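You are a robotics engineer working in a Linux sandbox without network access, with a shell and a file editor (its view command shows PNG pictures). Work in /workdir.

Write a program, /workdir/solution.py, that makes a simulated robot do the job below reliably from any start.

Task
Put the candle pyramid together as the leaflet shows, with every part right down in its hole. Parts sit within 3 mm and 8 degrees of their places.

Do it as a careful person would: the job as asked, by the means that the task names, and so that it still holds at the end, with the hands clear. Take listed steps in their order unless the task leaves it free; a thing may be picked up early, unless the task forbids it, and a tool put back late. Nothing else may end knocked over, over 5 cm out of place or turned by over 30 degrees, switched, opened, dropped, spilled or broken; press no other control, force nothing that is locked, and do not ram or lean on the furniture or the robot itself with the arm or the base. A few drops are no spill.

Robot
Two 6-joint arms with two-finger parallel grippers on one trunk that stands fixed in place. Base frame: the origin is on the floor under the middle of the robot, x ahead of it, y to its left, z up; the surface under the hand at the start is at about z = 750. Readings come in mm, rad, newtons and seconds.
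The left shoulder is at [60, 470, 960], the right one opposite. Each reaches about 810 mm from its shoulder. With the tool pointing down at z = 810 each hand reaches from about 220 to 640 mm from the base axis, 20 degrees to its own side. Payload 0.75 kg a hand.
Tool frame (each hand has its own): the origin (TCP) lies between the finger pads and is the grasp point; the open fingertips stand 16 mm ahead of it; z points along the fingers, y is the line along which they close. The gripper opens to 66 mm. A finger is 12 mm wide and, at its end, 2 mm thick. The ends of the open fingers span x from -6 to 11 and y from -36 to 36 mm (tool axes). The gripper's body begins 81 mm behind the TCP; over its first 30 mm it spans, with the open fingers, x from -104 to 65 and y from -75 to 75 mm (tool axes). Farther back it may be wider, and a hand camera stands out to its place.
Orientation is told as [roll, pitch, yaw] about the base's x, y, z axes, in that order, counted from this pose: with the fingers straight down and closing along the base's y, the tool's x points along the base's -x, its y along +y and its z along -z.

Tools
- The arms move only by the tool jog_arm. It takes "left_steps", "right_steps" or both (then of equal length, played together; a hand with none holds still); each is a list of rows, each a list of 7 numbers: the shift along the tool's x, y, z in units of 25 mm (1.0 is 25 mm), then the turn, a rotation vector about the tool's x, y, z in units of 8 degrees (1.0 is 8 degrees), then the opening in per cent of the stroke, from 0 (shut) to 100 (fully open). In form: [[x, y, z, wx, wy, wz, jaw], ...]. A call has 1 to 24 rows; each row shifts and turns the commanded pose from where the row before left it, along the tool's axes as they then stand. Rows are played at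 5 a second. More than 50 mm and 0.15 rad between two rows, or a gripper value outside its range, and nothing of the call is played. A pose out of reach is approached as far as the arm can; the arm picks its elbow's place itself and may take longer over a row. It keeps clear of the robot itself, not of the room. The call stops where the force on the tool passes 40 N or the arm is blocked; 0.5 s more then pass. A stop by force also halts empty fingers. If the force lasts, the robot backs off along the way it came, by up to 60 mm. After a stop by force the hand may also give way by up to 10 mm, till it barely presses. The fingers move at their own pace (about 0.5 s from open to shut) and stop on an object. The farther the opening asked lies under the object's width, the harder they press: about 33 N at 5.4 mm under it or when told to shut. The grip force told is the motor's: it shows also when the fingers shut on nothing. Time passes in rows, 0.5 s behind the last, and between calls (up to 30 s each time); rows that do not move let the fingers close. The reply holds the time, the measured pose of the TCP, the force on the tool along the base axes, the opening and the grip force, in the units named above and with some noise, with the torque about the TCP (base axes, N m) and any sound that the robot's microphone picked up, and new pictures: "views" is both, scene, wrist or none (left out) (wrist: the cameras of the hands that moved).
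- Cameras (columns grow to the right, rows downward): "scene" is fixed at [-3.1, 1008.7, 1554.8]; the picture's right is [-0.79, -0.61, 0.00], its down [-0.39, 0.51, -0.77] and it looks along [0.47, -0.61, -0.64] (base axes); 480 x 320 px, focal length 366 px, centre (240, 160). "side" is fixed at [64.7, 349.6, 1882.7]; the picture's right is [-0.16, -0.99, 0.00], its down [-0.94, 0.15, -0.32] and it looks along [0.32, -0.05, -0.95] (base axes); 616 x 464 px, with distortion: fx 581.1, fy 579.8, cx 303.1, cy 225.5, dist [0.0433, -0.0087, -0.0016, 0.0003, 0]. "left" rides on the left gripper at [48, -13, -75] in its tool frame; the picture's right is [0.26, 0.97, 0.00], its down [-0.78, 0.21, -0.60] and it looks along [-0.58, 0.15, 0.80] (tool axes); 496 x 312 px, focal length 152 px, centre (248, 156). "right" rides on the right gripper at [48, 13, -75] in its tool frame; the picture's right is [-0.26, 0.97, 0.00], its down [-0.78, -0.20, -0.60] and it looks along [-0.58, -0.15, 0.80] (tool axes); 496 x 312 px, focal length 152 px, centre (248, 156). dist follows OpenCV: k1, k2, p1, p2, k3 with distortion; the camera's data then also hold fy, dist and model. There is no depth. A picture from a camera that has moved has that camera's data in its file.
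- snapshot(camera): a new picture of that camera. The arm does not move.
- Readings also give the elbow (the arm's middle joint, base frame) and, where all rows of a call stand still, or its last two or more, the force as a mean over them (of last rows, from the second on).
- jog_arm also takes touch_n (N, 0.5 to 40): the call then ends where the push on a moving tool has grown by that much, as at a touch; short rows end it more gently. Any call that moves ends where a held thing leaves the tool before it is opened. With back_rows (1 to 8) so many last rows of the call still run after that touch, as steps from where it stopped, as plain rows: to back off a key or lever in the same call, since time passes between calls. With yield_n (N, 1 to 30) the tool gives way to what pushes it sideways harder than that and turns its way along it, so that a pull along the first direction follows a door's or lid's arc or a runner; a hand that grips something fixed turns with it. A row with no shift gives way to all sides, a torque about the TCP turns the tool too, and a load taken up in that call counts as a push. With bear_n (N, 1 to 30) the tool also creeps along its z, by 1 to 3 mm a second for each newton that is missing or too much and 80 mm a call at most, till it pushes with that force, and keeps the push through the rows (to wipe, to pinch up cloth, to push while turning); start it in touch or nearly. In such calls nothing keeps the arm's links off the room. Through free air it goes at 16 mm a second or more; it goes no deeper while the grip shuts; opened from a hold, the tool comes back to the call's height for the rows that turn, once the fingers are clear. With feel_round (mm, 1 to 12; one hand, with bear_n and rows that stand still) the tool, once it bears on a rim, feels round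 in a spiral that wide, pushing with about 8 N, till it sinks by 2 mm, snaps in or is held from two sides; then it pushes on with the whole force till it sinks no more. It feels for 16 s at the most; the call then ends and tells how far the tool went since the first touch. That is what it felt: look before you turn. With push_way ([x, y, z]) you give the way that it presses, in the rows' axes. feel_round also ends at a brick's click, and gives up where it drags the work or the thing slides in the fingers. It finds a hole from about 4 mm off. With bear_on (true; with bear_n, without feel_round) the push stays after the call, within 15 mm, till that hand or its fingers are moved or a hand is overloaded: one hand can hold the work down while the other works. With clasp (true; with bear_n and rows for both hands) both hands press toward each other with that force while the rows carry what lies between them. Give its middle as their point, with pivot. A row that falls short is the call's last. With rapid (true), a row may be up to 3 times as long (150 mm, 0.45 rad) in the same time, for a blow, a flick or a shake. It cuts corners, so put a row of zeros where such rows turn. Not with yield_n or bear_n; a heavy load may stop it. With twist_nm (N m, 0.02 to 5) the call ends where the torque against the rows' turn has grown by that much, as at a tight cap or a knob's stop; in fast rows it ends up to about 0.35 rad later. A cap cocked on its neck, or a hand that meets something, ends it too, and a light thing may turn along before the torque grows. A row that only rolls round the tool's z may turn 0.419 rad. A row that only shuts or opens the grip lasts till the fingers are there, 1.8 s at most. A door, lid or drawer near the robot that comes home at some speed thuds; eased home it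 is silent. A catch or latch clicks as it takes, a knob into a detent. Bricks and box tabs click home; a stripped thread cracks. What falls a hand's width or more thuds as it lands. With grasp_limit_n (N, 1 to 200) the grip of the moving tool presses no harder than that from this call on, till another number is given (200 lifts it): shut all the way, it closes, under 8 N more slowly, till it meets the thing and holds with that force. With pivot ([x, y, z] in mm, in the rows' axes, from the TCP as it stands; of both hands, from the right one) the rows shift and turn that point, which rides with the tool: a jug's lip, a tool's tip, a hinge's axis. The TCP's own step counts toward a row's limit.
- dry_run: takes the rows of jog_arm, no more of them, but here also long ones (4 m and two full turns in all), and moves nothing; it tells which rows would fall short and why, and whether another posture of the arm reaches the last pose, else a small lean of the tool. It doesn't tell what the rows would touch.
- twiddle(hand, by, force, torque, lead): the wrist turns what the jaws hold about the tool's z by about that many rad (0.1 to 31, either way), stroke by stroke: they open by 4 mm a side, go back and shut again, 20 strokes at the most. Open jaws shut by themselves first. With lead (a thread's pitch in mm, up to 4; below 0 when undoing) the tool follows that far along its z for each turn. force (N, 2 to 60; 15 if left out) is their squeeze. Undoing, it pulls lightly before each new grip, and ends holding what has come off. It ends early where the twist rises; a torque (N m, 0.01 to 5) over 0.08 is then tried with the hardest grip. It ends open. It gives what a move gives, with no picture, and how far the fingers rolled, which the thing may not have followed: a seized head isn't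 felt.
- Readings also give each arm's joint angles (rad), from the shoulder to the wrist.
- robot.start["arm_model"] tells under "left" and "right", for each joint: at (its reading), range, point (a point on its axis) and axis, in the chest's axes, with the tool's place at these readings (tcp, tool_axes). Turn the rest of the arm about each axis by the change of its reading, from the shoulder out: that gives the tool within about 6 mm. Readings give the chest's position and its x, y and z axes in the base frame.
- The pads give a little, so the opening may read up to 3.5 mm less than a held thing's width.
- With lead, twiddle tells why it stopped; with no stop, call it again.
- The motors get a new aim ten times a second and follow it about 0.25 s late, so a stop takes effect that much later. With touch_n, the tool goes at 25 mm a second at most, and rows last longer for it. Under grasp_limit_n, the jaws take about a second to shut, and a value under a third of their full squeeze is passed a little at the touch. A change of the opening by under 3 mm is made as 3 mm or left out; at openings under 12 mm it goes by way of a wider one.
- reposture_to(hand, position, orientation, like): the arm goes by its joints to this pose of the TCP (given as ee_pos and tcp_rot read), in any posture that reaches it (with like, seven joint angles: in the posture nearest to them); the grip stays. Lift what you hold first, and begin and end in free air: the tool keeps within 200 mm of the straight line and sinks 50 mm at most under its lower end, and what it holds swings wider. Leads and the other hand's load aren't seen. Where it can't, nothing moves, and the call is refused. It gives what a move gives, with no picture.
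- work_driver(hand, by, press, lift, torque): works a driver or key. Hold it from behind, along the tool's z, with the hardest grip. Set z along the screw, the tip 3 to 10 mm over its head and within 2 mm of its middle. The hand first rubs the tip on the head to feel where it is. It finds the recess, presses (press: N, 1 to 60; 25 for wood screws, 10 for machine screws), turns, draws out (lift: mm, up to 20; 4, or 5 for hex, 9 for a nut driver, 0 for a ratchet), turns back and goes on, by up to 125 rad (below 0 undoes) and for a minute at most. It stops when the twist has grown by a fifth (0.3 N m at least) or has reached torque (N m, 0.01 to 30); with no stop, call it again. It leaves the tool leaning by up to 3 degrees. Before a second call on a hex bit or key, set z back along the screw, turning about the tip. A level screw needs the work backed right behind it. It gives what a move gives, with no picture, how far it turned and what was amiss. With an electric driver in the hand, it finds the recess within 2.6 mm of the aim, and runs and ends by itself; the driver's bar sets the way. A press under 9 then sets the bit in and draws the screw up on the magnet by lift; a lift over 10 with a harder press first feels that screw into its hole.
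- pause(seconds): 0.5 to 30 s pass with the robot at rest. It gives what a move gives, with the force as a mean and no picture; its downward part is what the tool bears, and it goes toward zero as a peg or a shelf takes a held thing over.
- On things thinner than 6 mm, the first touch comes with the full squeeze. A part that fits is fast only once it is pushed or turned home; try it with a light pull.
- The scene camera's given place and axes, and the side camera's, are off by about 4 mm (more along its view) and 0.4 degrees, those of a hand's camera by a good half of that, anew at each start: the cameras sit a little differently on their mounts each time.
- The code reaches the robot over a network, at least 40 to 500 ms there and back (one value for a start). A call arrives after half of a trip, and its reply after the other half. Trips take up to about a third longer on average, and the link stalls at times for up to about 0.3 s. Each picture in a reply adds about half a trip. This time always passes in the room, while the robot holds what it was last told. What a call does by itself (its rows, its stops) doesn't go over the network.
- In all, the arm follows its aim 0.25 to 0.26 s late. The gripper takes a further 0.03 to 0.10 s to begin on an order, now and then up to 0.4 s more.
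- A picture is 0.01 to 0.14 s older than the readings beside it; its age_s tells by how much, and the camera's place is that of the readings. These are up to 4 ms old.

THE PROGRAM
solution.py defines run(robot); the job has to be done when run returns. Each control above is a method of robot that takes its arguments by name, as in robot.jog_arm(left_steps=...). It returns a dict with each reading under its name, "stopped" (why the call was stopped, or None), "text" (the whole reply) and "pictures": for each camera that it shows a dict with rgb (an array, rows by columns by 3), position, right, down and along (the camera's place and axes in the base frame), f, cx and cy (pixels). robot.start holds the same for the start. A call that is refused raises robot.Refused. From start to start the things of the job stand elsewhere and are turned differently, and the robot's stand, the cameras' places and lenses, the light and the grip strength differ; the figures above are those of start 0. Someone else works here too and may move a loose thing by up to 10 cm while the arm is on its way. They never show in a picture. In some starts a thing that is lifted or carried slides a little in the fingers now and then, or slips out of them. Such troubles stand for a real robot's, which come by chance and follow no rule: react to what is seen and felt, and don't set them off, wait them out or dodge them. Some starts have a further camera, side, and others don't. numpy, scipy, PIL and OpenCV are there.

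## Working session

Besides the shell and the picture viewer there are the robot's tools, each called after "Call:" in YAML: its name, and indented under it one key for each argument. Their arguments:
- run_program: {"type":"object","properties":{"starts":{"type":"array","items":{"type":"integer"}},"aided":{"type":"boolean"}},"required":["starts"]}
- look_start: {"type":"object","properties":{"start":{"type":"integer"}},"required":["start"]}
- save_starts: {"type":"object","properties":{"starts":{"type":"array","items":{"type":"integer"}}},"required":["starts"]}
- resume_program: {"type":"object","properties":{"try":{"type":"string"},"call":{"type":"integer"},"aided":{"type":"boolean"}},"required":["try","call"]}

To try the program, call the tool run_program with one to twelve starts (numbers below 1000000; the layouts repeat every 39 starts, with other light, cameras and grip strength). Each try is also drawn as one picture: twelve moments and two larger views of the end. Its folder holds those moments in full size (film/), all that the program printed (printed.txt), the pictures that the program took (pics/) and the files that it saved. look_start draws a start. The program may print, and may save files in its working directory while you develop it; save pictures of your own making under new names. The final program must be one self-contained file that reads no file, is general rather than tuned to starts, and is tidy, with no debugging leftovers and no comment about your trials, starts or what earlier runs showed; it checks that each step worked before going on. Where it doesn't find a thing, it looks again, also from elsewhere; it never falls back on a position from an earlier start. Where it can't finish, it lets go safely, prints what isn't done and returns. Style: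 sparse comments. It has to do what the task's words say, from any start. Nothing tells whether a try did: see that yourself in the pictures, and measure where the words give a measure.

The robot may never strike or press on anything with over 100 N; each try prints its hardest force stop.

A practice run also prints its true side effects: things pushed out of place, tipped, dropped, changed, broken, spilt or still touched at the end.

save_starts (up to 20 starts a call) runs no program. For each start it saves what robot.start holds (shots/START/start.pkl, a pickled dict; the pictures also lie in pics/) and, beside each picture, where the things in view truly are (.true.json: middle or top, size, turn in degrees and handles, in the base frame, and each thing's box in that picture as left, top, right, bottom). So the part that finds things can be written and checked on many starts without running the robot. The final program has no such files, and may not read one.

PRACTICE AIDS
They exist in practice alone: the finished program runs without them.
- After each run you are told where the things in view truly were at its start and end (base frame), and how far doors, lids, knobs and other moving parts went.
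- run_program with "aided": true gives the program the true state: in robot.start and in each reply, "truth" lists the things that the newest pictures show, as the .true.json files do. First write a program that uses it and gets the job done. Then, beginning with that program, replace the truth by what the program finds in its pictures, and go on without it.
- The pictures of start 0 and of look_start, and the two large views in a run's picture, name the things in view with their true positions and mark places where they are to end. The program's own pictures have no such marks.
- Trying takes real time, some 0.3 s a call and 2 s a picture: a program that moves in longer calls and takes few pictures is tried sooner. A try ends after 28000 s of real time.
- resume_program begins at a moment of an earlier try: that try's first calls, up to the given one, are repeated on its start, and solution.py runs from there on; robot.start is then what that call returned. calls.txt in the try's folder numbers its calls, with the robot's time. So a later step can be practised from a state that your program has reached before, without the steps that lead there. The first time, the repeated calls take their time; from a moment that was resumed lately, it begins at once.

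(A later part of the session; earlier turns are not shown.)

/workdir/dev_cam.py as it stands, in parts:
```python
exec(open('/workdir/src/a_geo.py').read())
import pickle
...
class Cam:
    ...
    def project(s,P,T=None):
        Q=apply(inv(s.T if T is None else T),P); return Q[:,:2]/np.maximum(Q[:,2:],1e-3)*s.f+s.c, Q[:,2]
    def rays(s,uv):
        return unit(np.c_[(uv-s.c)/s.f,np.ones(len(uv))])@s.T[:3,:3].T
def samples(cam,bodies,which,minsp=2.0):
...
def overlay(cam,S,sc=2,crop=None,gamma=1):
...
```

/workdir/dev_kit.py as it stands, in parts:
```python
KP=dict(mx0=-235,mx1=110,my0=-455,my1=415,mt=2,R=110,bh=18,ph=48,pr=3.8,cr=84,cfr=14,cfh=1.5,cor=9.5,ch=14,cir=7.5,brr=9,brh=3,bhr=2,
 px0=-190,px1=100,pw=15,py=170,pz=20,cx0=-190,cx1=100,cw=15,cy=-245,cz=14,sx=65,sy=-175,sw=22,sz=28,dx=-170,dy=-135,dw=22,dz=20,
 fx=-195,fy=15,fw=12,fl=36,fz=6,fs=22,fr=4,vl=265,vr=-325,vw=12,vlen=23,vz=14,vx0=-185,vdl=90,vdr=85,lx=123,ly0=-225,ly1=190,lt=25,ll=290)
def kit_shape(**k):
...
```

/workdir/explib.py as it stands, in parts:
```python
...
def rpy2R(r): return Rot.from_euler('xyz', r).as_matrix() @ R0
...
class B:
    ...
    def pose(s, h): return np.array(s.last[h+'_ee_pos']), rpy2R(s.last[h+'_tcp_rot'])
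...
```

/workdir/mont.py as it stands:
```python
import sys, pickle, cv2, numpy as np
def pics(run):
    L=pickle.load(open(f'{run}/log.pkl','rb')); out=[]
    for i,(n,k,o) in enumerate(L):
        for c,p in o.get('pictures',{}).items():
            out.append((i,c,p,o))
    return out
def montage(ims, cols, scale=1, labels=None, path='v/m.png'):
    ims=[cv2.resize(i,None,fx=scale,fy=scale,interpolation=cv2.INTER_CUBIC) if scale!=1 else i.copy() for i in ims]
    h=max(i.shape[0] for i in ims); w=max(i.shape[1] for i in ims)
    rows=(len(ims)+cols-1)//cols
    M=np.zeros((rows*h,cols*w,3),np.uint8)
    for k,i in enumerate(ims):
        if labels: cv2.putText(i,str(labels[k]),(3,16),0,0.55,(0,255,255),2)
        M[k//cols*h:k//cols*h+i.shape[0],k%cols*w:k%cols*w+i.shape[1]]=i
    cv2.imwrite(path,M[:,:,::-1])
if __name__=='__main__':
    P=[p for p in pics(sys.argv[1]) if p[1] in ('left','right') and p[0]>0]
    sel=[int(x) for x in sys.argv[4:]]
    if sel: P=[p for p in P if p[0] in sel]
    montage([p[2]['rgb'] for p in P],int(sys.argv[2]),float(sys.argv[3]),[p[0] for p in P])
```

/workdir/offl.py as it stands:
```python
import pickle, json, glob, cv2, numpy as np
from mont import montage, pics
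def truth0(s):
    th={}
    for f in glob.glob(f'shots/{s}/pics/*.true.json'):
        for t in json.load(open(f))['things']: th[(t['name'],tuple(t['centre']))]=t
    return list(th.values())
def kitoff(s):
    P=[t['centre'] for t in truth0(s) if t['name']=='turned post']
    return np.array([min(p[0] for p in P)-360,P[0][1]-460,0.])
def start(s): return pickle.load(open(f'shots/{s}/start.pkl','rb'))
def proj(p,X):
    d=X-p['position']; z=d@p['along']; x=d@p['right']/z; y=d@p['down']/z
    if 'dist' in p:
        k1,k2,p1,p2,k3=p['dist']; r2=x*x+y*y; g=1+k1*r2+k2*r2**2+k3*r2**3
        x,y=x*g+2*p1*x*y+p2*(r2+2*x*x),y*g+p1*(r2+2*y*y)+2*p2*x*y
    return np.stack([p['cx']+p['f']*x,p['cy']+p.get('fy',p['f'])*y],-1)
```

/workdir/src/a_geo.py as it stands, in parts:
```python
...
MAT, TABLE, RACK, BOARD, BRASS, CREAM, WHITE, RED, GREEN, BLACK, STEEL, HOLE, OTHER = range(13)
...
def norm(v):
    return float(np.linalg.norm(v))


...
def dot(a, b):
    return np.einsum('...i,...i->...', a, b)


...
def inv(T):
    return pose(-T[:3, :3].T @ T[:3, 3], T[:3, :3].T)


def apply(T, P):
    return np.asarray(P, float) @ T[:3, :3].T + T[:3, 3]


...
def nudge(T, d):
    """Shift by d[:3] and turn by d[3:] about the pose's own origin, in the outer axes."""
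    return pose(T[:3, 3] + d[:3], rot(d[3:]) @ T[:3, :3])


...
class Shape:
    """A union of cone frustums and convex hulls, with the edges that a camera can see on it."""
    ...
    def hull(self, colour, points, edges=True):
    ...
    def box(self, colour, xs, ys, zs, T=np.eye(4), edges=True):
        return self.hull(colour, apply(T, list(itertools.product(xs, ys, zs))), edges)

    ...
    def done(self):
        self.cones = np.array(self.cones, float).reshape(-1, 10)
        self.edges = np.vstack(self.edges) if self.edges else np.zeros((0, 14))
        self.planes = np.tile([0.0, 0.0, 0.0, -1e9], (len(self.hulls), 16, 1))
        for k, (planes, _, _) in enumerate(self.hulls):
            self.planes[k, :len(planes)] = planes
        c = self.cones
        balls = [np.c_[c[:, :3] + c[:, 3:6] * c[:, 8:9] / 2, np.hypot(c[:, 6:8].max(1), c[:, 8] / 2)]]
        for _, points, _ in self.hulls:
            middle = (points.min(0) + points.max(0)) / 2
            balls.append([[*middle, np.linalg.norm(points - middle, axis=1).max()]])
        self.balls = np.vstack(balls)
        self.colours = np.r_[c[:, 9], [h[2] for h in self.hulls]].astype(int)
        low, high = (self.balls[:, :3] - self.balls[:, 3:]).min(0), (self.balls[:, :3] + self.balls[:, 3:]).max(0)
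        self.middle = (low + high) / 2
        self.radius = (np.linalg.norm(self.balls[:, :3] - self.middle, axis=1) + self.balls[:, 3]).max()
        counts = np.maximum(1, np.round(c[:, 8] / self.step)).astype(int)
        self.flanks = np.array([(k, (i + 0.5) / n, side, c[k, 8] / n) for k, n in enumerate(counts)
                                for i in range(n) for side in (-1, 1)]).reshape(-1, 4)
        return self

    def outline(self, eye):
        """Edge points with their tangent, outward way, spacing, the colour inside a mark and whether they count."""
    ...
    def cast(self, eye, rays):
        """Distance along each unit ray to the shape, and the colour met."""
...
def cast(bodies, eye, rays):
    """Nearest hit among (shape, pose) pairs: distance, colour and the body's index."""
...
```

Call:
run_program:
  starts: [35,14,16,26]
  aided: true

```text
start 35: the program ran to its end; ended at 155 s after 50 calls; force stops 0; side effects: none; picture: runs/005_start35/film.png
truly, at the start (base frame, mm): snow disc middle [355.0, 105.0, 787.0], turned -90.0 degrees; wooden fir middle [333.0, 330.0, 794.0], turned 24.0 degrees; wooden snowman middle [504.0, 57.0, 793.0], turned 175.0 degrees; turned post middle [360.0, 410.0, 838.0], turned -90.0 degrees; pyramid candle middle [360.0, -5.0, 797.0], turned -90.0 degrees; turned post middle [440.0, 410.0, 838.0], turned -90.0 degrees; pyramid candle middle [440.0, -5.0, 797.0], turned -90.0 degrees; turned post middle [520.0, 410.0, 838.0], turned -90.0 degrees; pyramid candle middle [520.0, -5.0, 797.0], turned -90.0 degrees; turned post middle [600.0, 410.0, 838.0], turned -90.0 degrees; pyramid candle middle [600.0, -5.0, 797.0], turned -90.0 degrees; cross frame middle [611.0, 515.0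, 767.0], turned -16.0 degrees; hub shaft middle [589.0, 63.0, 848.0], turned -90.0 degrees; wooden vane middle [340.0, 544.0, 777.0], turned 90.0 degrees; wooden vane middle [430.0, 544.0, 777.0], turned 90.0 degrees; wooden vane middle [340.0, -125.0, 777.0], turned -90.0 degrees
truly, at the end (base frame, mm): snow disc middle [355.0, 105.0, 787.0], turned -90.0 degrees; wooden fir middle [333.0, 330.0, 794.0], turned 24.0 degrees; wooden snowman middle [504.0, 57.0, 793.0], turned 175.0 degrees; turned post middle [360.0, 410.0, 838.0], turned -90.0 degrees; pyramid candle middle [360.0, -5.0, 797.0], turned -90.0 degrees; turned post middle [440.0, 410.0, 838.0], turned -90.0 degrees; pyramid candle middle [440.0, -5.0, 797.0], turned -90.0 degrees; turned post middle [520.0, 410.0, 838.0], turned -90.0 degrees; pyramid candle middle [520.0, -5.0, 797.0], turned -90.0 degrees; turned post middle [600.0, 410.0, 838.0], turned -90.0 degrees; pyramid candle middle [600.0, -5.0, 797.0], turned -90.0 degrees; cross frame middle [611.0, 515.0, 767.0], turned -16.0 degrees; hub shaft middle [589.0, 63.0, 848.0], turned -90.0 degrees; wooden vane middle [340.0, 544.0, 777.0], turned 90.0 degrees; wooden vane middle [430.0, 544.0, 777.0], turned 90.0 degrees; wooden vane middle [340.0, -125.0, 777.0], turned -90.0 degrees

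start 14: the program ran to its end; ended at 165 s after 50 calls; force stops 0; side effects: none; picture: runs/005_start14/film.png
truly, at the start (base frame, mm): snow disc middle [298.0, 120.0, 783.0], turned -47.0 degrees; wooden fir middle [389.0, 242.0, 774.0], turned 99.0 degrees; wooden snowman middle [340.0, 453.0, 793.0], turned 120.0 degrees; turned post middle [360.0, 410.0, 838.0], turned -90.0 degrees; pyramid candle middle [360.0, -5.0, 797.0], turned -90.0 degrees; turned post middle [440.0, 410.0, 838.0], turned -90.0 degrees; pyramid candle middle [440.0, -5.0, 797.0], turned -90.0 degrees; turned post middle [520.0, 410.0, 838.0], turned -90.0 degrees; pyramid candle middle [520.0, -5.0, 797.0], turned -90.0 degrees; turned post middle [600.0, 410.0, 838.0], turned -90.0 degrees; pyramid candle middle [600.0, -5.0, 797.0], turned -90.0 degrees; cross frame middle [608.0, 563.0, 767.0], turned 45.0 degrees; hub shaft middle [564.0, 79.0, 795.0], turned -72.0 degrees; wooden vane middle [314.0, 544.0, 764.0], turned 40.0 degrees; wooden vane middle [430.0, 544.0, 777.0], turned 90.0 degrees; wooden vane middle [311.0, -153.0, 764.0], turned -52.0 degrees
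truly, at the end (base frame, mm): snow disc middle [298.0, 120.0, 783.0], turned -47.0 degrees; wooden fir middle [389.0, 242.0, 774.0], turned 99.0 degrees; wooden snowman middle [340.0, 453.0, 793.0], turned 120.0 degrees; turned post middle [360.0, 410.0, 838.0], turned -90.0 degrees; pyramid candle middle [360.0, -5.0, 797.0], turned -90.0 degrees; turned post middle [440.0, 410.0, 838.0], turned -90.0 degrees; pyramid candle middle [440.0, -5.0, 797.0], turned -90.0 degrees; turned post middle [520.0, 410.0, 838.0], turned -90.0 degrees; pyramid candle middle [520.0, -5.0, 797.0], turned -90.0 degrees; turned post middle [600.0, 410.0, 838.0], turned -90.0 degrees; pyramid candle middle [600.0, -5.0, 797.0], turned -90.0 degrees; cross frame middle [608.0, 563.0, 767.0], turned 45.0 degrees; hub shaft middle [564.0, 79.0, 795.0], turned -72.0 degrees; wooden vane middle [314.0, 544.0, 764.0], turned 40.0 degrees; wooden vane middle [430.0, 544.0, 777.0], turned 90.0 degrees; wooden vane middle [311.0, -153.0, 764.0], turned -52.0 degrees

start 16: the program ran to its end; ended at 126 s after 51 calls; force stops 0; side effects: none; picture: runs/005_start16/film.png
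truly, at the start (base frame, mm): snow disc middle [346.0, 110.0, 783.0], turned 44.0 degrees; wooden fir middle [560.0, 448.0, 794.0], turned -85.0 degrees; wooden snowman middle [392.0, 337.0, 774.0], turned 158.0 degrees; turned post middle [410.0, 410.0, 838.0], turned -90.0 degrees; pyramid candle middle [410.0, -5.0, 797.0], turned -90.0 degrees; turned post middle [490.0, 410.0, 838.0], turned -90.0 degrees; pyramid candle middle [490.0, -5.0, 797.0], turned -90.0 degrees; turned post middle [570.0, 410.0, 838.0], turned -90.0 degrees; pyramid candle middle [570.0, -5.0, 797.0], turned -90.0 degrees; turned post middle [650.0, 410.0, 838.0], turned -90.0 degrees; pyramid candle middle [650.0, -5.0, 797.0], turned -90.0 degrees; cross frame middle [644.0, 558.0, 767.0], turned 114.0 degrees; hub shaft middle [516.0, 82.0, 795.0], turned -73.0 degrees; wooden vane middle [348.0, 572.0, 764.0], turned 59.0 degrees; wooden vane middle [480.0, 544.0, 777.0], turned 90.0 degrees; wooden vane middle [390.0, -125.0, 777.0], turned -90.0 degrees
truly, at the end (base frame, mm): snow disc middle [346.0, 110.0, 783.0], turned 44.0 degrees; wooden fir middle [560.0, 448.0, 794.0], turned -85.0 degrees; wooden snowman middle [392.0, 337.0, 774.0], turned 158.0 degrees; turned post middle [410.0, 410.0, 838.0], turned -90.0 degrees; pyramid candle middle [410.0, -5.0, 797.0], turned -90.0 degrees; turned post middle [490.0, 410.0, 838.0], turned -90.0 degrees; pyramid candle middle [490.0, -5.0, 797.0], turned -90.0 degrees; turned post middle [570.0, 410.0, 838.0], turned -90.0 degrees; pyramid candle middle [570.0, -5.0, 797.0], turned -90.0 degrees; turned post middle [650.0, 410.0, 838.0], turned -90.0 degrees; pyramid candle middle [650.0, -5.0, 797.0], turned -90.0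 degrees; cross frame middle [644.0, 558.0, 767.0], turned 114.0 degrees; hub shaft middle [516.0, 82.0, 795.0], turned -73.0 degrees; wooden vane middle [348.0, 572.0, 764.0], turned 59.0 degrees; wooden vane middle [480.0, 544.0, 777.0], turned 90.0 degrees; wooden vane middle [390.0, -125.0, 777.0], turned -90.0 degrees

start 26: the program ran to its end; ended at 165 s after 50 calls; force stops 0; side effects: none; picture: runs/005_start26/film.png
truly, at the start (base frame, mm): snow disc middle [336.0, 82.0, 787.0], turned 23.0 degrees; wooden fir middle [315.0, 356.0, 794.0], turned 3.0 degrees; wooden snowman middle [312.0, 207.0, 793.0], turned 46.0 degrees; turned post middle [360.0, 410.0, 838.0], turned -90.0 degrees; pyramid candle middle [360.0, -5.0, 797.0], turned -90.0 degrees; turned post middle [440.0, 410.0, 838.0], turned -90.0 degrees; pyramid candle middle [416.0, -54.0, 769.0], turned -87.0 degrees; turned post middle [520.0, 410.0, 838.0], turned -90.0 degrees; pyramid candle middle [522.0, -8.0, 798.0], turned -91.0 degrees; turned post middle [600.0, 410.0, 838.0], turned -90.0 degrees; pyramid candle middle [600.0, -5.0, 797.0], turned -90.0 degrees; cross frame middle [541.0, 607.0, 767.0], turned -164.0 degrees; hub shaft middle [508.0, 2.0, 784.0], turned -26.0 degrees; wooden vane middle [340.0, 544.0, 777.0], turned 90.0 degrees; wooden vane middle [430.0, 545.0, 777.0], turned 90.0 degrees; wooden vane middle [340.0, -125.0, 777.0], turned -90.0 degrees
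truly, at the end (base frame, mm): snow disc middle [336.0, 82.0, 787.0], turned 23.0 degrees; wooden fir middle [315.0, 356.0, 794.0], turned 3.0 degrees; wooden snowman middle [312.0, 207.0, 793.0], turned 46.0 degrees; turned post middle [360.0, 410.0, 838.0], turned -90.0 degrees; pyramid candle middle [360.0, -5.0, 797.0], turned -90.0 degrees; turned post middle [440.0, 410.0, 838.0], turned -90.0 degrees; pyramid candle middle [416.0, -54.0, 769.0], turned -87.0 degrees; turned post middle [520.0, 410.0, 838.0], turned -90.0 degrees; pyramid candle middle [522.0, -8.0, 798.0], turned -91.0 degrees; turned post middle [600.0, 410.0, 838.0], turned -90.0 degrees; pyramid candle middle [600.0, -5.0, 797.0], turned -90.0 degrees; cross frame middle [541.0, 607.0, 767.0], turned -164.0 degrees; hub shaft middle [508.0, 2.0, 784.0], turned -26.0 degrees; wooden vane middle [340.0, 544.0, 777.0], turned 90.0 degrees; wooden vane middle [430.0, 545.0, 777.0], turned 90.0 degrees; wooden vane middle [340.0, -125.0, 777.0], turned -90.0 degrees
```

```bash
ls /workdir/runs
```

```text
003_start22
004_start37
005_start14
005_start16
005_start26
005_start35
```

```bash
cd /workdir; cat > dev_ba.py <<'EOF'
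exec(open('/workdir/dev_cam.py').read()); exec(open('/workdir/explib.py').read())
import scipy.sparse as sp, scipy.sparse.linalg as spl
def profiles(img,S,L,step=0.5):
    s=np.arange(-L,L+1e-6,step)
    uv=(S['uv'][:,None]+S['n'][:,None]*s[None,:,None]).astype(np.float32)
    return s,cv2.remap(img,uv[...,0],uv[...,1],cv2.INTER_CUBIC,borderMode=cv2.BORDER_REPLICATE)
def find(cam,S,L,score=None):
    s,pr=profiles(cam.img,S,L+2)
    d=pr[:,2:]-pr[:,:-2]; s=s[1:-1]
    g=np.linalg.norm(d,axis=2)
    q=g if score is None else score(cam,S,pr,d,g)
    pk=(g[:,1:-1]>=g[:,:-2])&(g[:,1:-1]>g[:,2:])
    v=np.where(pk,q[:,1:-1]*np.exp(-0.5*(s[1:-1]/L*1.2)**2),-1); k=v.argmax(1)+1; r=np.arange(len(k))
    a,b,c=g[r,k-1],g[r,k],g[r,k+1]
    return s[k]+0.25*(a-c)/np.minimum(a-2*b+c,-1e-6), v.max(1)
def ba(params,free,build,views,groups,sched,score=None,prior=None,thr=8,gprior=(5,5,5,.06,.06,.06),verbose=True):
    """build(params,view)->(bodies,which); views: list of cams with .g group index and .base pose; cam.T=nudge(base, groups[g])"""
    p0=dict(params)
    for L,sig in sched:
        rows=[];rhs=[];nG=len(groups);nP=len(free)
        H=np.zeros((nP+6*nG,)*2); b=np.zeros(nP+6*nG); allr=[]
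        cache={}
        def bl(k,cam):
            pp=dict(params)
            if k is not None: pp[k]=pp[k]+0.01
            return build(pp,cam,cache.setdefault(k,{}))
        for cam in views:
            cam.T=nudge(cam.base,groups[cam.g])
            bodies,which=bl(None,cam); S=samples(cam,bodies,which)
            if S is None: continue
            if hasattr(cam,'keep'): m=cam.keep(cam,S); S={k:v[m] for k,v in S.items()}
            if len(S['b'])<3: continue
            r,q=find(cam,S,L,score); w=(q>thr)/(1+(r/sig)**2)**2*np.minimum(q/(3*thr),1)/0.25
            cam.S,cam.r,cam.wt=S,r,w; allr.append(r[q>thr])
            J=np.zeros((len(r),nP+6))
            for j,k in enumerate(free):
                b2,_=bl(k,cam); W=S['W'].copy()
                for n in which:
                    m=S['b']==n
                    if m.any() and (b2[n][0] is not bodies[n][0] or not np.array_equal(b2[n][1],bodies[n][1])):
                        P=b2[n][0].outline(apply(inv(b2[n][1]),cam.T[:3,3]))[0]
                        if len(P)==len(bodies[n][0].edges)+len(bodies[n][0].flanks): W[m]=apply(b2[n][1],P[S['idx'][m]])
                dd=dot(cam.project(W)[0]-S['uv'],S['n'])/0.01; dd[np.linalg.norm(W-S['W'],axis=1)>0.2]=0; J[:,j]=dd
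            for j in range(6):
                e=np.zeros(6); e[j]=1e-3 if j<3 else 1e-5
                J[:,nP+j]=dot(cam.project(S['W'],nudge(cam.T,e))[0]-S['uv'],S['n'])/e[j]
            ii=np.r_[np.arange(nP),nP+6*cam.g+np.arange(6)].astype(int)
            H[np.ix_(ii,ii)]+=J.T@(J*w[:,None]); b[ii]+=J.T@(w*r)
        for j,k in enumerate(free):
            s=(prior or {}).get(k,3.); H[j,j]+=1/s**2; b[j]+=(p0[k]-params[k])/s**2
        ww=np.tile(1/np.array(gprior)**2,nG); H[nP:,nP:]+=np.diag(ww); b[nP:]-=ww*groups.ravel()
        x=np.linalg.solve(H+np.diag(np.r_[np.ones(nP)*1.,np.zeros(6*nG)]),b)
        for j,k in enumerate(free): params[k]+=x[j]
        groups+=x[nP:].reshape(-1,6)
        a=np.concatenate(allr)
        if verbose: print(L,sig,'n',len(a),'med|r|',np.round(np.median(np.abs(a)),3),'<.7:',np.round((np.abs(a)<.7).mean(),2),'mean',np.round(a[np.abs(a)<1].mean(),3))
    for cam in views: cam.T=nudge(cam.base,groups[cam.g])
    return np.sqrt(np.diag(np.linalg.inv(H)))[:nP]
def tcp_of(o,h): return pose(o[h+'_ee_pos'],rpy2R(o[h+'_tcp_rot']))
def nominal(h):
    s=1 if h=='left' else -1
    U,_,V=np.linalg.svd(np.array([[.256*s,-.7757,-.5768],[.9667,.2054*s,.1529*s],[0,-.5967,.8024]]))
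    return pose((47.8,-12.65*s,-74.6),U@V)
MIRROR=np.diag([1.,-1,1,1])
EOF
cat > dev_fing.py <<'EOF'
FP=dict(y0=0.,sl=0.087,tx1=10.,tx0=2.7,tz1=15.5,tz0=14.5,tt=1.2,fx=-23.,fz=-53.,cx=22.,cz=-40.,cy=24.,kx=19.,kz=-49.,kr=9.,ky=28.,bx0=-15.7,bx1=21.,bz=-57.)
def finger_shape(sgn,**k):
    g=type('g',(),k); s=Shape(1.5); M=np.diag([1.,sgn,1,1])
    iy=lambda z:g.y0+g.sl*(15-z)
    s.hull(BLACK,apply(M,[(g.tx1,iy(g.tz1),g.tz1),(g.tx0,iy(g.tz0),g.tz0),(g.tx1,iy(g.tz1)+g.tt,g.tz1),(g.tx0,iy(g.tz0)+g.tt,g.tz0),(g.fx,iy(g.fz),g.fz),(g.cx,iy(g.cz),g.cz),(g.cx,g.cy,g.cz),(g.fx,g.ky,g.fz)]))
    a=np.radians([-70,-25,15,50,85]); pts=[(g.kx+g.kr*math.cos(t),g.kz+g.kr*math.sin(t)) for t in a]
    s.hull(BLACK,apply(M,[(x,y,z) for x,z in pts+[(0,-50)] for y in (iy(z),g.ky)]))
    s.box(BLACK,(g.bx0,g.bx1),(iy(-57),g.ky),(-90,g.bz+4),M)
    return s.done()
EOF
cat > t1.py <<'EOF'
exec(open('dev_ba.py').read()); exec(open('dev_fing.py').read())
views=[];G=0
for run in ['005_start35','005_start14','005_start16','005_start26']:
    for h in ('left','right'):
        for i,c,p,o in pics('runs/'+run):
            if c==h and 0<i<=8:
                cam=Cam(p); cam.base=nominal(h); cam.g=G; cam.wd=o[h+'_gripper_width']; views.append(cam)
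        G+=1
def build(pp,cam,cache):
    if not cache: cache['s']=[finger_shape(s,**pp) for s in (1,-1)]
    return [(cache['s'][0],pose((0,cam.wd/2,0))),(cache['s'][1],pose((0,-cam.wd/2,0)))],[0,1]
def score(cam,S,pr,d,g):
    ins=np.minimum.accumulate(pr.mean(2),axis=1)
    return np.where((d.sum(2)>0)&(np.roll(pr.max(2),2,1)[:,:-2]<90),g,0)
groups=np.zeros((G,6))
ba(FP,[],build,views,groups,[(12,8),(12,6),(10,4)],score,gprior=(1.5,1.5,1.5,.003,.003,.003))
sd=ba(FP,list(FP),build,views,groups,[(12,6),(10,4),(8,3),(6,2),(4,1.5),(4,1),(3,.7),(3,.5),(3,.5),(3,.5)],score,prior={'sl':0.05},gprior=(.1,.1,.1,.0002,.0002,.0002))
print({k:round(v,3) for k,v in FP.items()}); print(np.round(sd,2)); print(np.round(groups*[1,1,1,57,57,57],2))
montage([overlay(c,c.S,2,(0,90,496,312),0.6) for c in (views[0],views[3],views[8],views[11])],2)
EOF
python3 t1.py
```

```text
12 8 n 10711 med|r| 3.237 <.7: 0.12 mean -0.055
12 6 n 11081 med|r| 1.196 <.7: 0.34 mean 0.042
10 4 n 11027 med|r| 0.903 <.7: 0.41 mean 0.097
12 6 n 11214 med|r| 0.858 <.7: 0.43 mean 0.087
10 4 n 11482 med|r| 0.595 <.7: 0.55 mean 0.017
8 3 n 11593 med|r| 0.495 <.7: 0.6 mean 0.009
6 2 n 11433 med|r| 0.446 <.7: 0.65 mean 0.009
4 1.5 n 11190 med|r| 0.411 <.7: 0.68 mean 0.006
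4 1 n 11190 med|r| 0.399 <.7: 0.68 mean 0.004
3 0.7 n 10902 med|r| 0.377 <.7: 0.69 mean -0.0
3 0.5 n 10882 med|r| 0.376 <.7: 0.68 mean 0.004
3 0.5 n 10827 med|r| 0.384 <.7: 0.67 mean 0.005
3 0.5 n 10800 med|r| 0.39 <.7: 0.67 mean 0.001
{'y0': np.float64(0.742), 'sl': np.float64(0.087), 'tx1': np.float64(8.001), 'tx0': np.float64(-2.265), 'tz1': np.float64(17.745), 'tz0': np.float64(17.699), 'tt': np.float64(0.714), 'fx': np.float64(-25.842), 'fz': np.float64(-53.922), 'cx': np.float64(19.508), 'cz': np.float64(-39.446), 'cy': np.float64(26.536), 'kx': np.float64(17.4), 'kz': np.float64(-48.777), 'kr': np.float64(9.988), 'ky': np.float64(26.998), 'bx0': np.float64(-16.963), 'bx1': np.float64(18.85), 'bz': np.float64(-56.213)}
[0.01 0.05 0.07 0.07 0.13 0.14 0.14 0.06 0.05 0.55 2.7  1.2  0.05 0.04
 0.03 0.03 0.06 0.04 0.1 ]
[[ 0.51 -1.34  1.18  0.03  0.03  0.01]
 [ 1.53 -1.77  0.44  0.01  0.03  0.04]
 [ 0.66  2.75 -0.1  -0.03 -0.   -0.05]
 [-0.1   0.85 -1.65 -0.   -0.03 -0.  ]
 [-1.86 -0.46  0.48  0.   -0.02  0.01]
 [-1.77 -1.04  0.28  0.   -0.01  0.02]
 [ 1.02  1.51  0.13  0.01  0.01 -0.05]
 [ 0.05 -1.23 -0.8   0.01 -0.01  0.04]]
```

View /workdir/v/m.png

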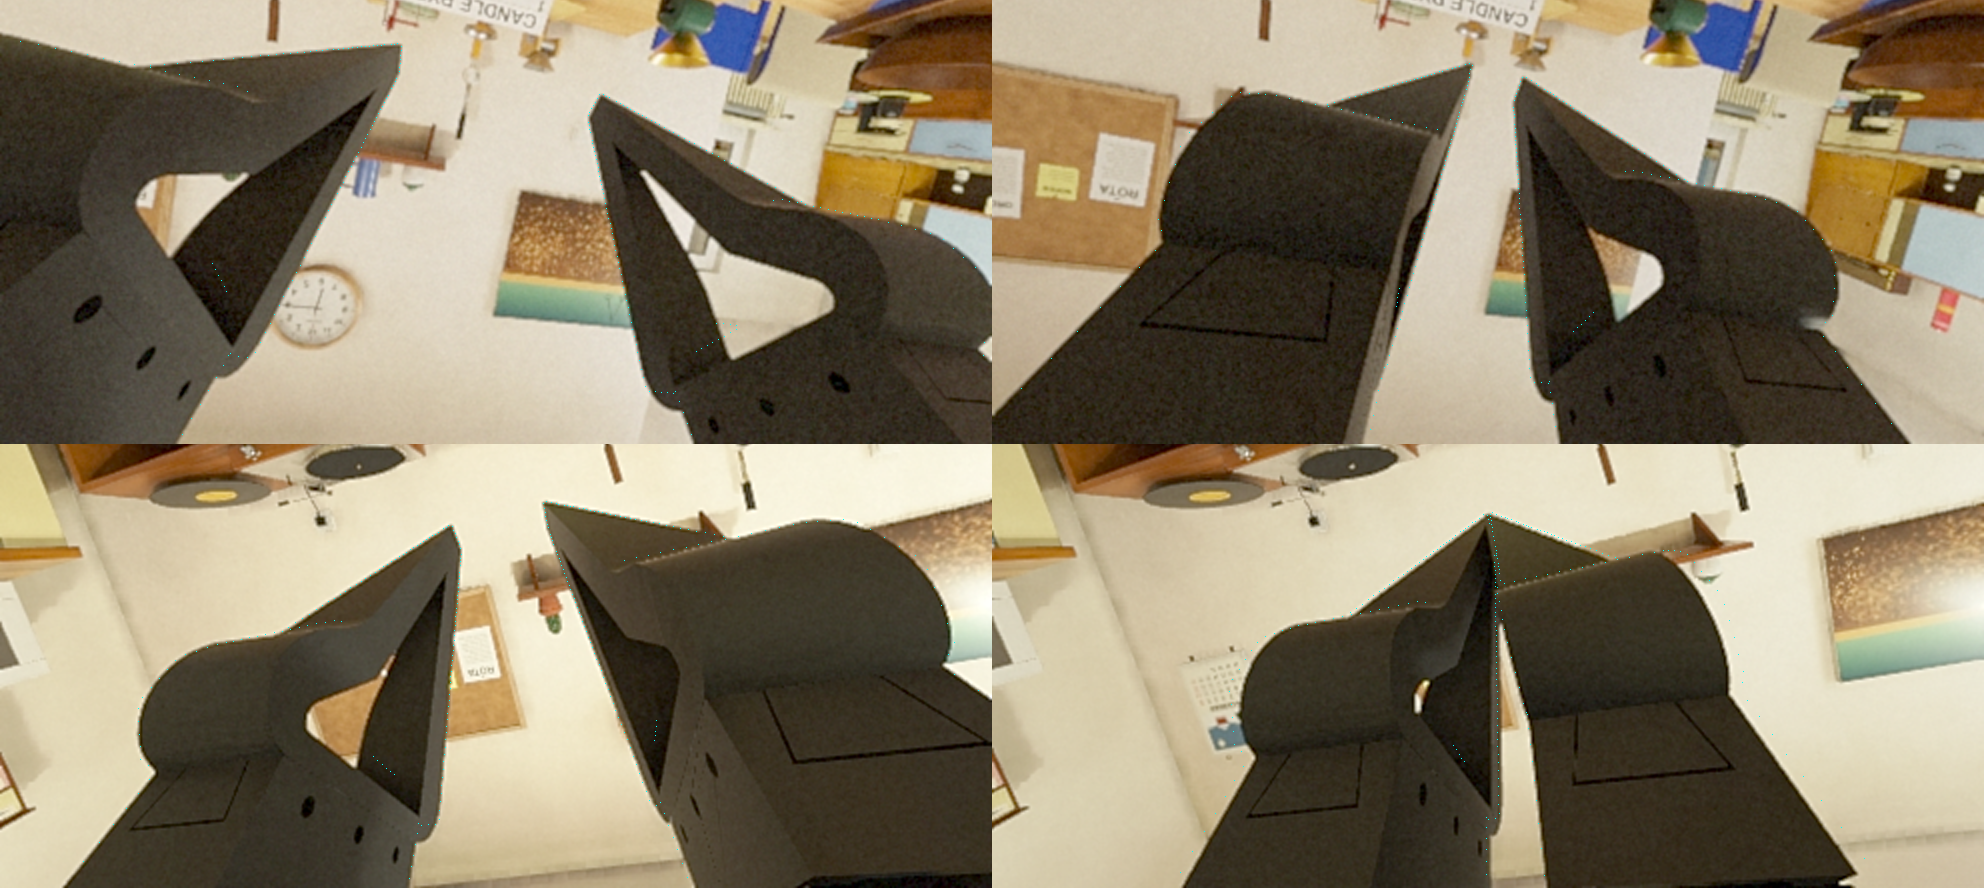

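```bash
cd /workdir; cat > t1.py <<'EOF'
exec(open('dev_ba.py').read()); exec(open('dev_fing.py').read())
import offl
FP.update({'y0':0.742,'sl':0.087,'tx1':8.0,'tx0':-2.265,'tz1':17.7,'tz0':17.69,'tt':0.714,'fx':-25.8,'fz':-53.9,'cx':19.5,'cz':-39.4,'cy':26.5,'kx':17.4,'kz':-48.8,'kr':9.99,'ky':27,'bx0':-16.9,'bx1':18.85,'bz':-56.2})
views=[];G=0
for run in ['005_start35','005_start14','005_start16','005_start26']:
    for h in ('left','right'):
        for i,c,p,o in pics('runs/'+run):
            if c==h and 0<i<=8:
                cam=Cam(p); cam.base=nominal(h); cam.g=G; cam.wd=o[h+'_gripper_width']; views.append(cam)
        G+=1
nv=len(views)
for s in range(39):
    d=offl.start(s)
    for h in ('left','right'):
        cam=Cam(d['pictures'][h]); cam.base=nominal(h); cam.g=G; cam.wd=66.; views.append(cam); G+=1
def build(pp,cam,cache):
    if not cache: cache['s']=[finger_shape(s,**pp) for s in (1,-1)]
    return [(cache['s'][0],pose((0,cam.wd/2,0))),(cache['s'][1],pose((0,-cam.wd/2,0)))],[0,1]
def score(cam,S,pr,d,g):
    return np.where((d.sum(2)>0)&(np.roll(pr.max(2),2,1)[:,:-2]<90),g,0)
groups=np.zeros((G,6))
ba(FP,[],build,views,groups,[(12,8),(12,6),(10,4),(6,2)],score,gprior=(1.5,1.5,1.5,.003,.003,.003),verbose=False)
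sd=ba(FP,list(FP),build,views,groups,[(6,2),(4,1.5),(4,1),(3,.7),(3,.5),(3,.5),(3,.5)],score,prior={'sl':0.05},gprior=(.2,.2,.2,.0006,.0006,.0006))
print({k:round(float(v),3) for k,v in FP.items()}); print(np.round(groups[:8]*[1,1,1,57,57,57],2)); print(np.round(groups.mean(0)*[1,1,1,57,57,57],2),np.round(groups.std(0)*[1,1,1,57,57,57],2))
for c in views[:12]+views[nv:nv+4]:
    W=c.S['W']; out=[]
    for b in (0,1):
        for nm,m in (('far',(W[:,0]<0)&(W[:,2]>-45)),('near',(W[:,0]>8)&(W[:,2]>-25)),('kn',(W[:,0]>15)&(W[:,2]<-38)&(W[:,2]>-56)),('blk',W[:,2]<-58)):
            m=m&(c.S['b']==b)&(c.wt>0); out.append('%5.2f'%np.median(c.r[m]) if m.any() else '  -  ')
    print(c.wd,*out)
EOF
python3 t1.py
```

```text
6 2 n 30139 med|r| 0.356 <.7: 0.68 mean 0.083
4 1.5 n 29360 med|r| 0.316 <.7: 0.73 mean 0.017
4 1 n 29433 med|r| 0.311 <.7: 0.73 mean 0.01
3 0.7 n 28609 med|r| 0.299 <.7: 0.75 mean 0.007
3 0.5 n 28854 med|r| 0.311 <.7: 0.74 mean 0.005
3 0.5 n 28722 med|r| 0.331 <.7: 0.72 mean 0.005
3 0.5 n 28569 med|r| 0.34 <.7: 0.71 mean 0.008
{'y0': 0.755, 'sl': 0.087, 'tx1': 7.798, 'tx0': -2.33, 'tz1': 18.083, 'tz0': 18.189, 'tt': 1.163, 'fx': -26.169, 'fz': -53.562, 'cx': 19.559, 'cz': -39.467, 'cy': 26.296, 'kx': 17.457, 'kz': -48.465, 'kr': 9.9, 'ky': 26.838, 'bx0': -17.431, 'bx1': 18.864, 'bz': -55.841}
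[[ 0.13 -1.38  1.74  0.1   0.17 -0.04]
 [ 1.34 -1.79  0.81 -0.06  0.09  0.1 ]
 [ 0.54  2.72  0.35 -0.1  -0.04 -0.1 ]
 [-0.16  0.94 -1.48 -0.01 -0.08  0.04]
 [-2.89 -0.25  3.32  0.08 -0.03  0.01]
 [-2.22 -1.03  1.11 -0.02  0.08  0.09]
 [ 0.84  1.51  0.47  0.13  0.04 -0.17]
 [-0.1  -1.22 -0.64 -0.04  0.04  0.1 ]]
[ 0.    0.12  0.   -0.   -0.   -0.  ] [1.45 1.25 0.83 0.04 0.05 0.07]
65.9 -0.20 -0.19  0.20  0.42 -0.12  0.06 -0.01 -0.33
46.0 -0.15 -0.29  0.07  0.11  0.02  0.03  0.22 -0.80
30.0 -0.06 -0.25  0.12  0.35 -0.01 -0.04 -0.49 -1.42
16.0 -0.07 -0.25  0.19  0.44 -0.50 -0.04 -0.27  0.16
6.1 -0.04 -0.30 -0.21  0.24   -   -0.16 -2.34 -0.25
0.0  1.93 -1.01 -0.41 -2.57   -   -1.45 -1.72  1.15
65.9  0.08  0.03 -0.48 -0.09 -0.07  0.00  0.03  0.47
46.0  0.11  0.03 -0.05 -0.76 -0.00 -0.04  0.19  0.04
30.0  0.03 -0.03 -0.99 -1.35  0.00 -0.05 -0.05 -0.10
16.0 -0.20  0.03 -1.24  0.36 -0.00 -0.09 -0.03 -0.17
6.1   -   -0.03 -0.27  0.28 -0.02 -0.18 -0.48 -0.40
0.0   -   -1.18 -0.15 -0.13  1.58 -0.96 -0.32 -3.32
66.0 -0.90 -0.10 -0.99  0.09 -0.12  0.17 -0.72 -0.55
66.0  0.21 -0.18  0.17 -0.12 -0.22 -0.18 -0.03  1.03
66.0 -0.06 -0.42 -0.99  1.14 -0.59  0.22 -1.79 -2.94
66.0  2.71 -0.48  1.73  3.46  0.41 -0.34  1.77  1.41
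```

```bash
cd /workdir; python3 - <<'EOF'
import re
s=open('src/a_geo.py').read()
s=s.replace("""        self.planes = np.tile([0.0, 0.0, 0.0, -1e9], (len(self.hulls), 16, 1))
        for k, (planes, _, _) in enumerate(self.hulls):
            self.planes[k, :len(planes)] = planes
""","")
open('src/a_geo.py','w').write(s)
s=open('t1.py').read()
s=s.replace("if c==h and 0<i<=8:","if c==h and 0<i<=7:")
s=s.replace("groups=np.zeros((G,6))","""groups=np.zeros((G,6))
ba(FP,[],build,views,groups,[(16,10),(14,8),(12,6),(10,4),(6,2)],score,gprior=(1.5,1.5,1.5,.0003,.0003,.0003),verbose=False)
for c in views: c.keep=lambda cam,S:((S['W'][:,2]>-48)&(S['W'][:,0]<0))|(S['W'][:,2]>-30)
""").replace("[(12,8),(12,6),(10,4),(6,2)]","[(6,2),(4,1)]").replace("ba(FP,list(FP)","ba(FP,['y0','sl','tx1','tx0','tz1','tz0','tt','fx','cx','cy']").replace("(3,.5),(3,.5),(3,.5)","(3,.5),(3,.5),(3,.5),(2,.4),(2,.4),(2,.4)").replace("(.2,.2,.2,.0006,.0006,.0006)","(.6,.6,.6,.001,.001,.001)")
open('t1.py','w').write(s)
EOF
python3 t1.py
```

```text
6 2 n 19212 med|r| 0.143 <.7: 0.92 mean 0.009
4 1.5 n 19499 med|r| 0.15 <.7: 0.94 mean -0.002
4 1 n 19500 med|r| 0.149 <.7: 0.94 mean 0.001
3 0.7 n 19415 med|r| 0.148 <.7: 0.95 mean 0.007
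3 0.5 n 19407 med|r| 0.149 <.7: 0.94 mean 0.011
3 0.5 n 19406 med|r| 0.153 <.7: 0.94 mean 0.015
3 0.5 n 19406 med|r| 0.154 <.7: 0.94 mean 0.017
2 0.4 n 19221 med|r| 0.151 <.7: 0.95 mean 0.018
2 0.4 n 19219 med|r| 0.156 <.7: 0.95 mean 0.02
2 0.4 n 19224 med|r| 0.156 <.7: 0.95 mean 0.022
{'y0': 0.747, 'sl': 0.087, 'tx1': 7.775, 'tx0': -2.222, 'tz1': 18.014, 'tz0': 18.004, 'tt': 1.412, 'fx': -26.194, 'fz': -53.9, 'cx': 19.52, 'cz': -39.4, 'cy': 26.531, 'kx': 17.4, 'kz': -48.8, 'kr': 9.99, 'ky': 27.0, 'bx0': -16.9, 'bx1': 18.85, 'bz': -56.2}
[[ 0.18 -1.4   1.99  0.1   0.14 -0.07]
 [ 1.48 -1.82  0.65 -0.06  0.08  0.08]
 [ 0.79  2.89 -0.21 -0.05 -0.03 -0.01]
 [-0.1   0.89 -1.68 -0.04 -0.04  0.03]
 [-3.7  -0.15  5.79  0.1  -0.06 -0.  ]
 [-2.   -1.04  0.72 -0.05  0.05  0.09]
 [ 0.92  1.52  0.43  0.14  0.05 -0.16]
 [-0.25 -1.29  0.01 -0.05  0.03  0.09]]
[ 0.    0.16  0.03 -0.01 -0.    0.01] [1.85 1.42 1.77 0.05 0.03 0.06]
65.9 -0.13 -0.09   -     -   -0.02  0.09   -     -  
46.0 -0.03 -0.11   -     -    0.06  0.03   -     -  
30.0 -0.03 -0.11   -     -    0.09 -0.01   -     -  
16.0 -0.06 -0.16   -     -   -0.43 -0.04   -     -  
6.1 -0.02 -0.19   -     -     -   -0.17   -     -  
65.9  0.01  0.15   -     -   -0.07  0.05   -     -  
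46.0  0.07  0.10   -     -   -0.01  0.01   -     -  
30.0  0.09 -0.00   -     -    0.01 -0.07   -     -  
16.0 -0.25 -0.04   -     -    0.01 -0.09   -     -  
6.1   -   -0.11   -     -    0.00 -0.20   -     -  
65.9 -0.15  0.09   -     -   -0.00  0.24   -     -  
45.9 -0.01  0.00   -     -    0.03  0.08   -     -  
66.0 -0.13 -0.09   -     -    0.01  0.11   -     -  
66.0 -0.05 -0.01   -     -   -0.02 -0.03   -     -  
66.0 -0.09 -0.25   -     -   -0.01  0.14   -     -  
66.0  0.70  0.21   -     -    0.19 -0.07   -     -  
```

```bash
cd /workdir; sed -i 's/^FP=.*/FP=dict(y0=0.75,sl=0.087,tx1=7.8,tx0=-2.2,tz1=18.,tz0=18.,tt=1.4,fx=-26.2,fz=-53.9,cx=19.5,cz=-39.4,cy=26.5,kx=17.4,kz=-48.8,kr=10.,ky=27.,bx0=-16.9,bx1=18.85,bz=-56.2)/' dev_fing.py
cat > dev_views.py <<'EOF'
exec(open('/workdir/dev_ba.py').read()); exec(open('/workdir/dev_fing.py').read()); exec(open('/workdir/dev_kit.py').read())
import offl
FING=[finger_shape(s,**FP) for s in (1,-1)]
def fingers(w): return [(FING[0],pose((0,w/2,0))),(FING[1],pose((0,-w/2,0)))]
def fscore(cam,S,pr,d,g): return np.where((d.sum(2)>0)&(np.roll(pr.max(2),2,1)[:,:-2]<90),g,0)
def calib(run,h):
    V=[]
    for i,c,p,o in pics(run):
        if c==h and o[h+'_gripper_width']>3:
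            cam=Cam(p); cam.base=nominal(h); cam.g=0; cam.wd=o[h+'_gripper_width']; V.append(cam)
    V=V[:14]; g=np.zeros((1,6)); b=lambda pp,cam,c:(fingers(cam.wd),[0,1])
    ba({},[],b,V,g,[(16,10),(14,8),(12,6),(10,4),(6,2)],fscore,gprior=(1.5,1.5,1.5,.0003,.0003,.0003),verbose=False)
    for c in V: c.keep=lambda cam,S:((S['W'][:,2]>-48)&(S['W'][:,0]<0))|(S['W'][:,2]>-30)
    ba({},[],b,V,g,[(4,1.5),(3,.7),(2,.4),(2,.4)],fscore,gprior=(1.5,1.5,1.5,.001,.001,.001),verbose=False)
    return nudge(nominal(h),g[0])
def fmask(cam,mount,w):
    T=cam.T; cam.T=mount; v,u=np.mgrid[0:cam.h:2,0:cam.w:2]
    d=cast(fingers(w),mount[:3,3],cam.rays(np.c_[u.ravel(),v.ravel()]+0.5))[0]; cam.T=T
    m=cv2.resize(np.isfinite(d).reshape(u.shape).astype(np.uint8),(cam.w,cam.h),interpolation=0)
    m[300:]=1
    return cv2.dilate(m,np.ones((7,7),np.uint8))>0
def keep(cam,S):
    u=np.round(S['uv']).astype(int); m=~cam.mask[u[:,1],u[:,0]]
    if getattr(cam,'matonly',False): m&=(S['cin']==MAT)!=(S['cout']==MAT)
    return m
def load(run):
    s=int(run.split('start')[1].split('_')[0])%39; V=[]
    for h in ('left','right'):
        M=calib(run,h)
        for i,c,p,o in pics(run):
            if c==h and p['along'][2]<-0.25:
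                cam=Cam(p); cam.mount=M; cam.hand=h; cam.i=i; cam.o=o; cam.run=run; cam.start=s
                cam.base=cam.T0@inv(nominal(h))@M; cam.kit=pose(offl.kitoff(s)+(525,290,762))
                cam.wd=o[h+'_gripper_width']; cam.mask=fmask(cam,M,cam.wd); V.append(cam)
    return V
def kscore(cam,S,pr,d,g):
    gr=(pr[...,1]-pr[...,0])/(pr[...,1]+pr[...,0]+10); m=np.clip(gr*12,-0.5,1)
    m=cv2.blur(m,(5,1)); dm=np.roll(m,-3,1)-np.roll(m,3,1); dm=dm[:,1:-1]
    sg=(S['cout']==MAT)*1.-(S['cin']==MAT)
    hole=(S['cin']==HOLE)[:,None]
    return np.where(sg[:,None]!=0,np.sqrt(np.maximum(dm*sg[:,None]-0.2,0)*g*60),np.where(hole&(d.sum(2)<0),0,g))
EOF
cat > t2.py <<'EOF'
exec(open('dev_views.py').read())
V=[]
for r in ['003_start22','005_start35','005_start14','005_start16','005_start26']: V+=load('runs/'+r)
print(len(V))
for k,c in enumerate(V): c.g=k; c.keep=keep; c.matonly=True
def build(pp,cam,cache):
    if not cache: cache['s']=kit_shape(**pp)
    return [(cache['s'],cam.kit)],[0]
groups=np.zeros((len(V),6))
ba(KP,[],build,V,groups,[(30,20),(25,15),(20,10),(15,7),(10,5),(8,4),(6,3)],kscore,gprior=(1,1,1,.02,.02,.02))
free=[k for k in KP if k not in ('py','cy','lt','ll','cir','cfh','mt','vx0')]
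ba(KP,free,build,V,groups,[(8,4),(6,3),(6,2)],kscore,gprior=(3,3,3,.03,.03,.03))
for c in V: c.matonly=False
sd=ba(KP,free,build,V,groups,[(5,2),(4,1.5),(3,1),(3,.7),(2,.5),(2,.5)],kscore,gprior=(5,5,5,.04,.04,.04))
print({k:round(float(v),2) for k,v in KP.items()})
for c in V: del c.keep
pickle.dump((KP,[c.__dict__ for c in V],groups),open('v/ba1.pkl','wb'))
q=[((np.abs(c.r)<.7)&(c.wt>0)).mean() for c in V]; print(np.round(q,2))
montage([overlay(c,c.S,2,(0,0,496,220)) for c in (V[4],V[9],V[17],V[25])],2)
EOF
time python3 t2.py
```

```text
186
30 20 n 70481 med|r| 4.79 <.7: 0.09 mean 0.056
25 15 n 70869 med|r| 1.211 <.7: 0.33 mean 0.088
20 10 n 69984 med|r| 0.811 <.7: 0.46 mean 0.118
15 7 n 68701 med|r| 0.568 <.7: 0.57 mean 0.107
10 5 n 66691 med|r| 0.465 <.7: 0.65 mean 0.094
8 4 n 65809 med|r| 0.416 <.7: 0.69 mean 0.081
6 3 n 64896 med|r| 0.389 <.7: 0.72 mean 0.073
8 4 n 66035 med|r| 0.381 <.7: 0.72 mean 0.068
6 3 n 64798 med|r| 0.25 <.7: 0.83 mean -0.024
6 2 n 65216 med|r| 0.21 <.7: 0.85 mean -0.023
5 2 n 94401 med|r| 0.322 <.7: 0.68 mean -0.003
4 1.5 n 93157 med|r| 0.301 <.7: 0.72 mean -0.015
3 1 n 91766 med|r| 0.278 <.7: 0.75 mean -0.02
3 0.7 n 91775 med|r| 0.265 <.7: 0.76 mean -0.017
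2 0.5 n 89270 med|r| 0.232 <.7: 0.81 mean -0.015
2 0.5 n 89233 med|r| 0.224 <.7: 0.81 mean -0.013
{'mx0': -234.28, 'mx1': 111.91, 'my0': -457.96, 'my1': 416.56, 'mt': 2.0, 'R': 110.64, 'bh': 18.0, 'ph': 48.14, 'pr': 4.62, 'cr': 84.63, 'cfr': 16.98, 'cfh': 1.5, 'cor': 8.54, 'ch': 12.94, 'cir': 7.5, 'brr': 9.64, 'brh': 5.43, 'bhr': 2.88, 'px0': -190.06, 'px1': 98.99, 'pw': 15.13, 'py': 170.0, 'pz': 19.22, 'cx0': -190.23, 'cx1': 98.82, 'cw': 14.99, 'cy': -245.0, 'cz': 15.5, 'sx': 64.47, 'sy': -175.13, 'sw': 19.86, 'sz': 29.55, 'dx': -170.37, 'dy': -135.0, 'dw': 20.15, 'dz': 19.08, 'fx': -192.76, 'fy': 15.2, 'fw': 12.64, 'fl': 35.22, 'fz': 7.34, 'fs': 22.05, 'fr': 4.08, 'vl': 262.56, 'vr': -322.76, 'vw': 11.95, 'vlen': 21.88, 'vz': 14.28, 'vx0': -185.0, 'vdl': 89.52, 'vdr': 84.68, 'lx': 129.27, 'ly0': -225.75, 'ly1': 190.91, 'lt': 25.0, 'll': 290.0}
[0.75 0.76 0.7  0.69 0.61 0.62 0.73 0.72 0.77 0.66 0.6  0.54 0.67 0.72
 0.6  0.56 0.7  0.78 0.65 0.79 0.97 0.86 0.85 0.91 0.81 0.7  0.7  0.56
 0.72 0.59 0.7  0.68 0.65 0.62 0.66 0.7  0.71 0.79 0.64 0.55 0.61 0.6
 0.64 0.66 0.66 0.79 0.76 0.65 0.64 0.7  0.61 0.65 0.61 0.72 0.69 0.73
 0.65 0.67 0.68 0.64 0.67 0.72 0.91 0.66 0.77 0.59 0.79 0.7  0.16 0.85
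 0.73 0.73 0.19 0.9  0.7  0.77 0.75 0.23 0.95 0.69 0.8  0.7  0.36 0.91
 0.65 0.74 0.29 0.73 0.72 0.67 0.69 0.8  0.82 0.77 0.65 0.7  0.77 0.67
 0.76 0.68 0.82 0.76 0.78 0.72 0.76 0.7  0.67 0.77 0.73 0.69 0.64 0.67
 0.71 0.79 0.66 0.62 0.69 0.73 0.68 0.68 0.74 0.64 0.72 0.63 0.58 0.82
 0.78 0.65 0.73 0.72 0.75 0.71 0.69 0.71 0.78 0.7  0.6  0.67 0.72 0.53
 0.68 0.61 0.71 0.76 0.68 0.57 0.7  0.71 0.73 0.61 0.61 0.7  0.53 0.71
 0.67 0.64 0.69 0.71 0.66 0.68 0.61 0.73 0.64 0.73 0.66 0.66 0.64 0.67
 0.66 0.69 0.77 0.65 0.82 0.65 0.58 0.72 0.67 0.57 0.73 0.66 0.77 0.65
 0.55 0.65 0.72 0.78]
real	1m15.245s
user	2m4.191s
sys	0m1.722s
```

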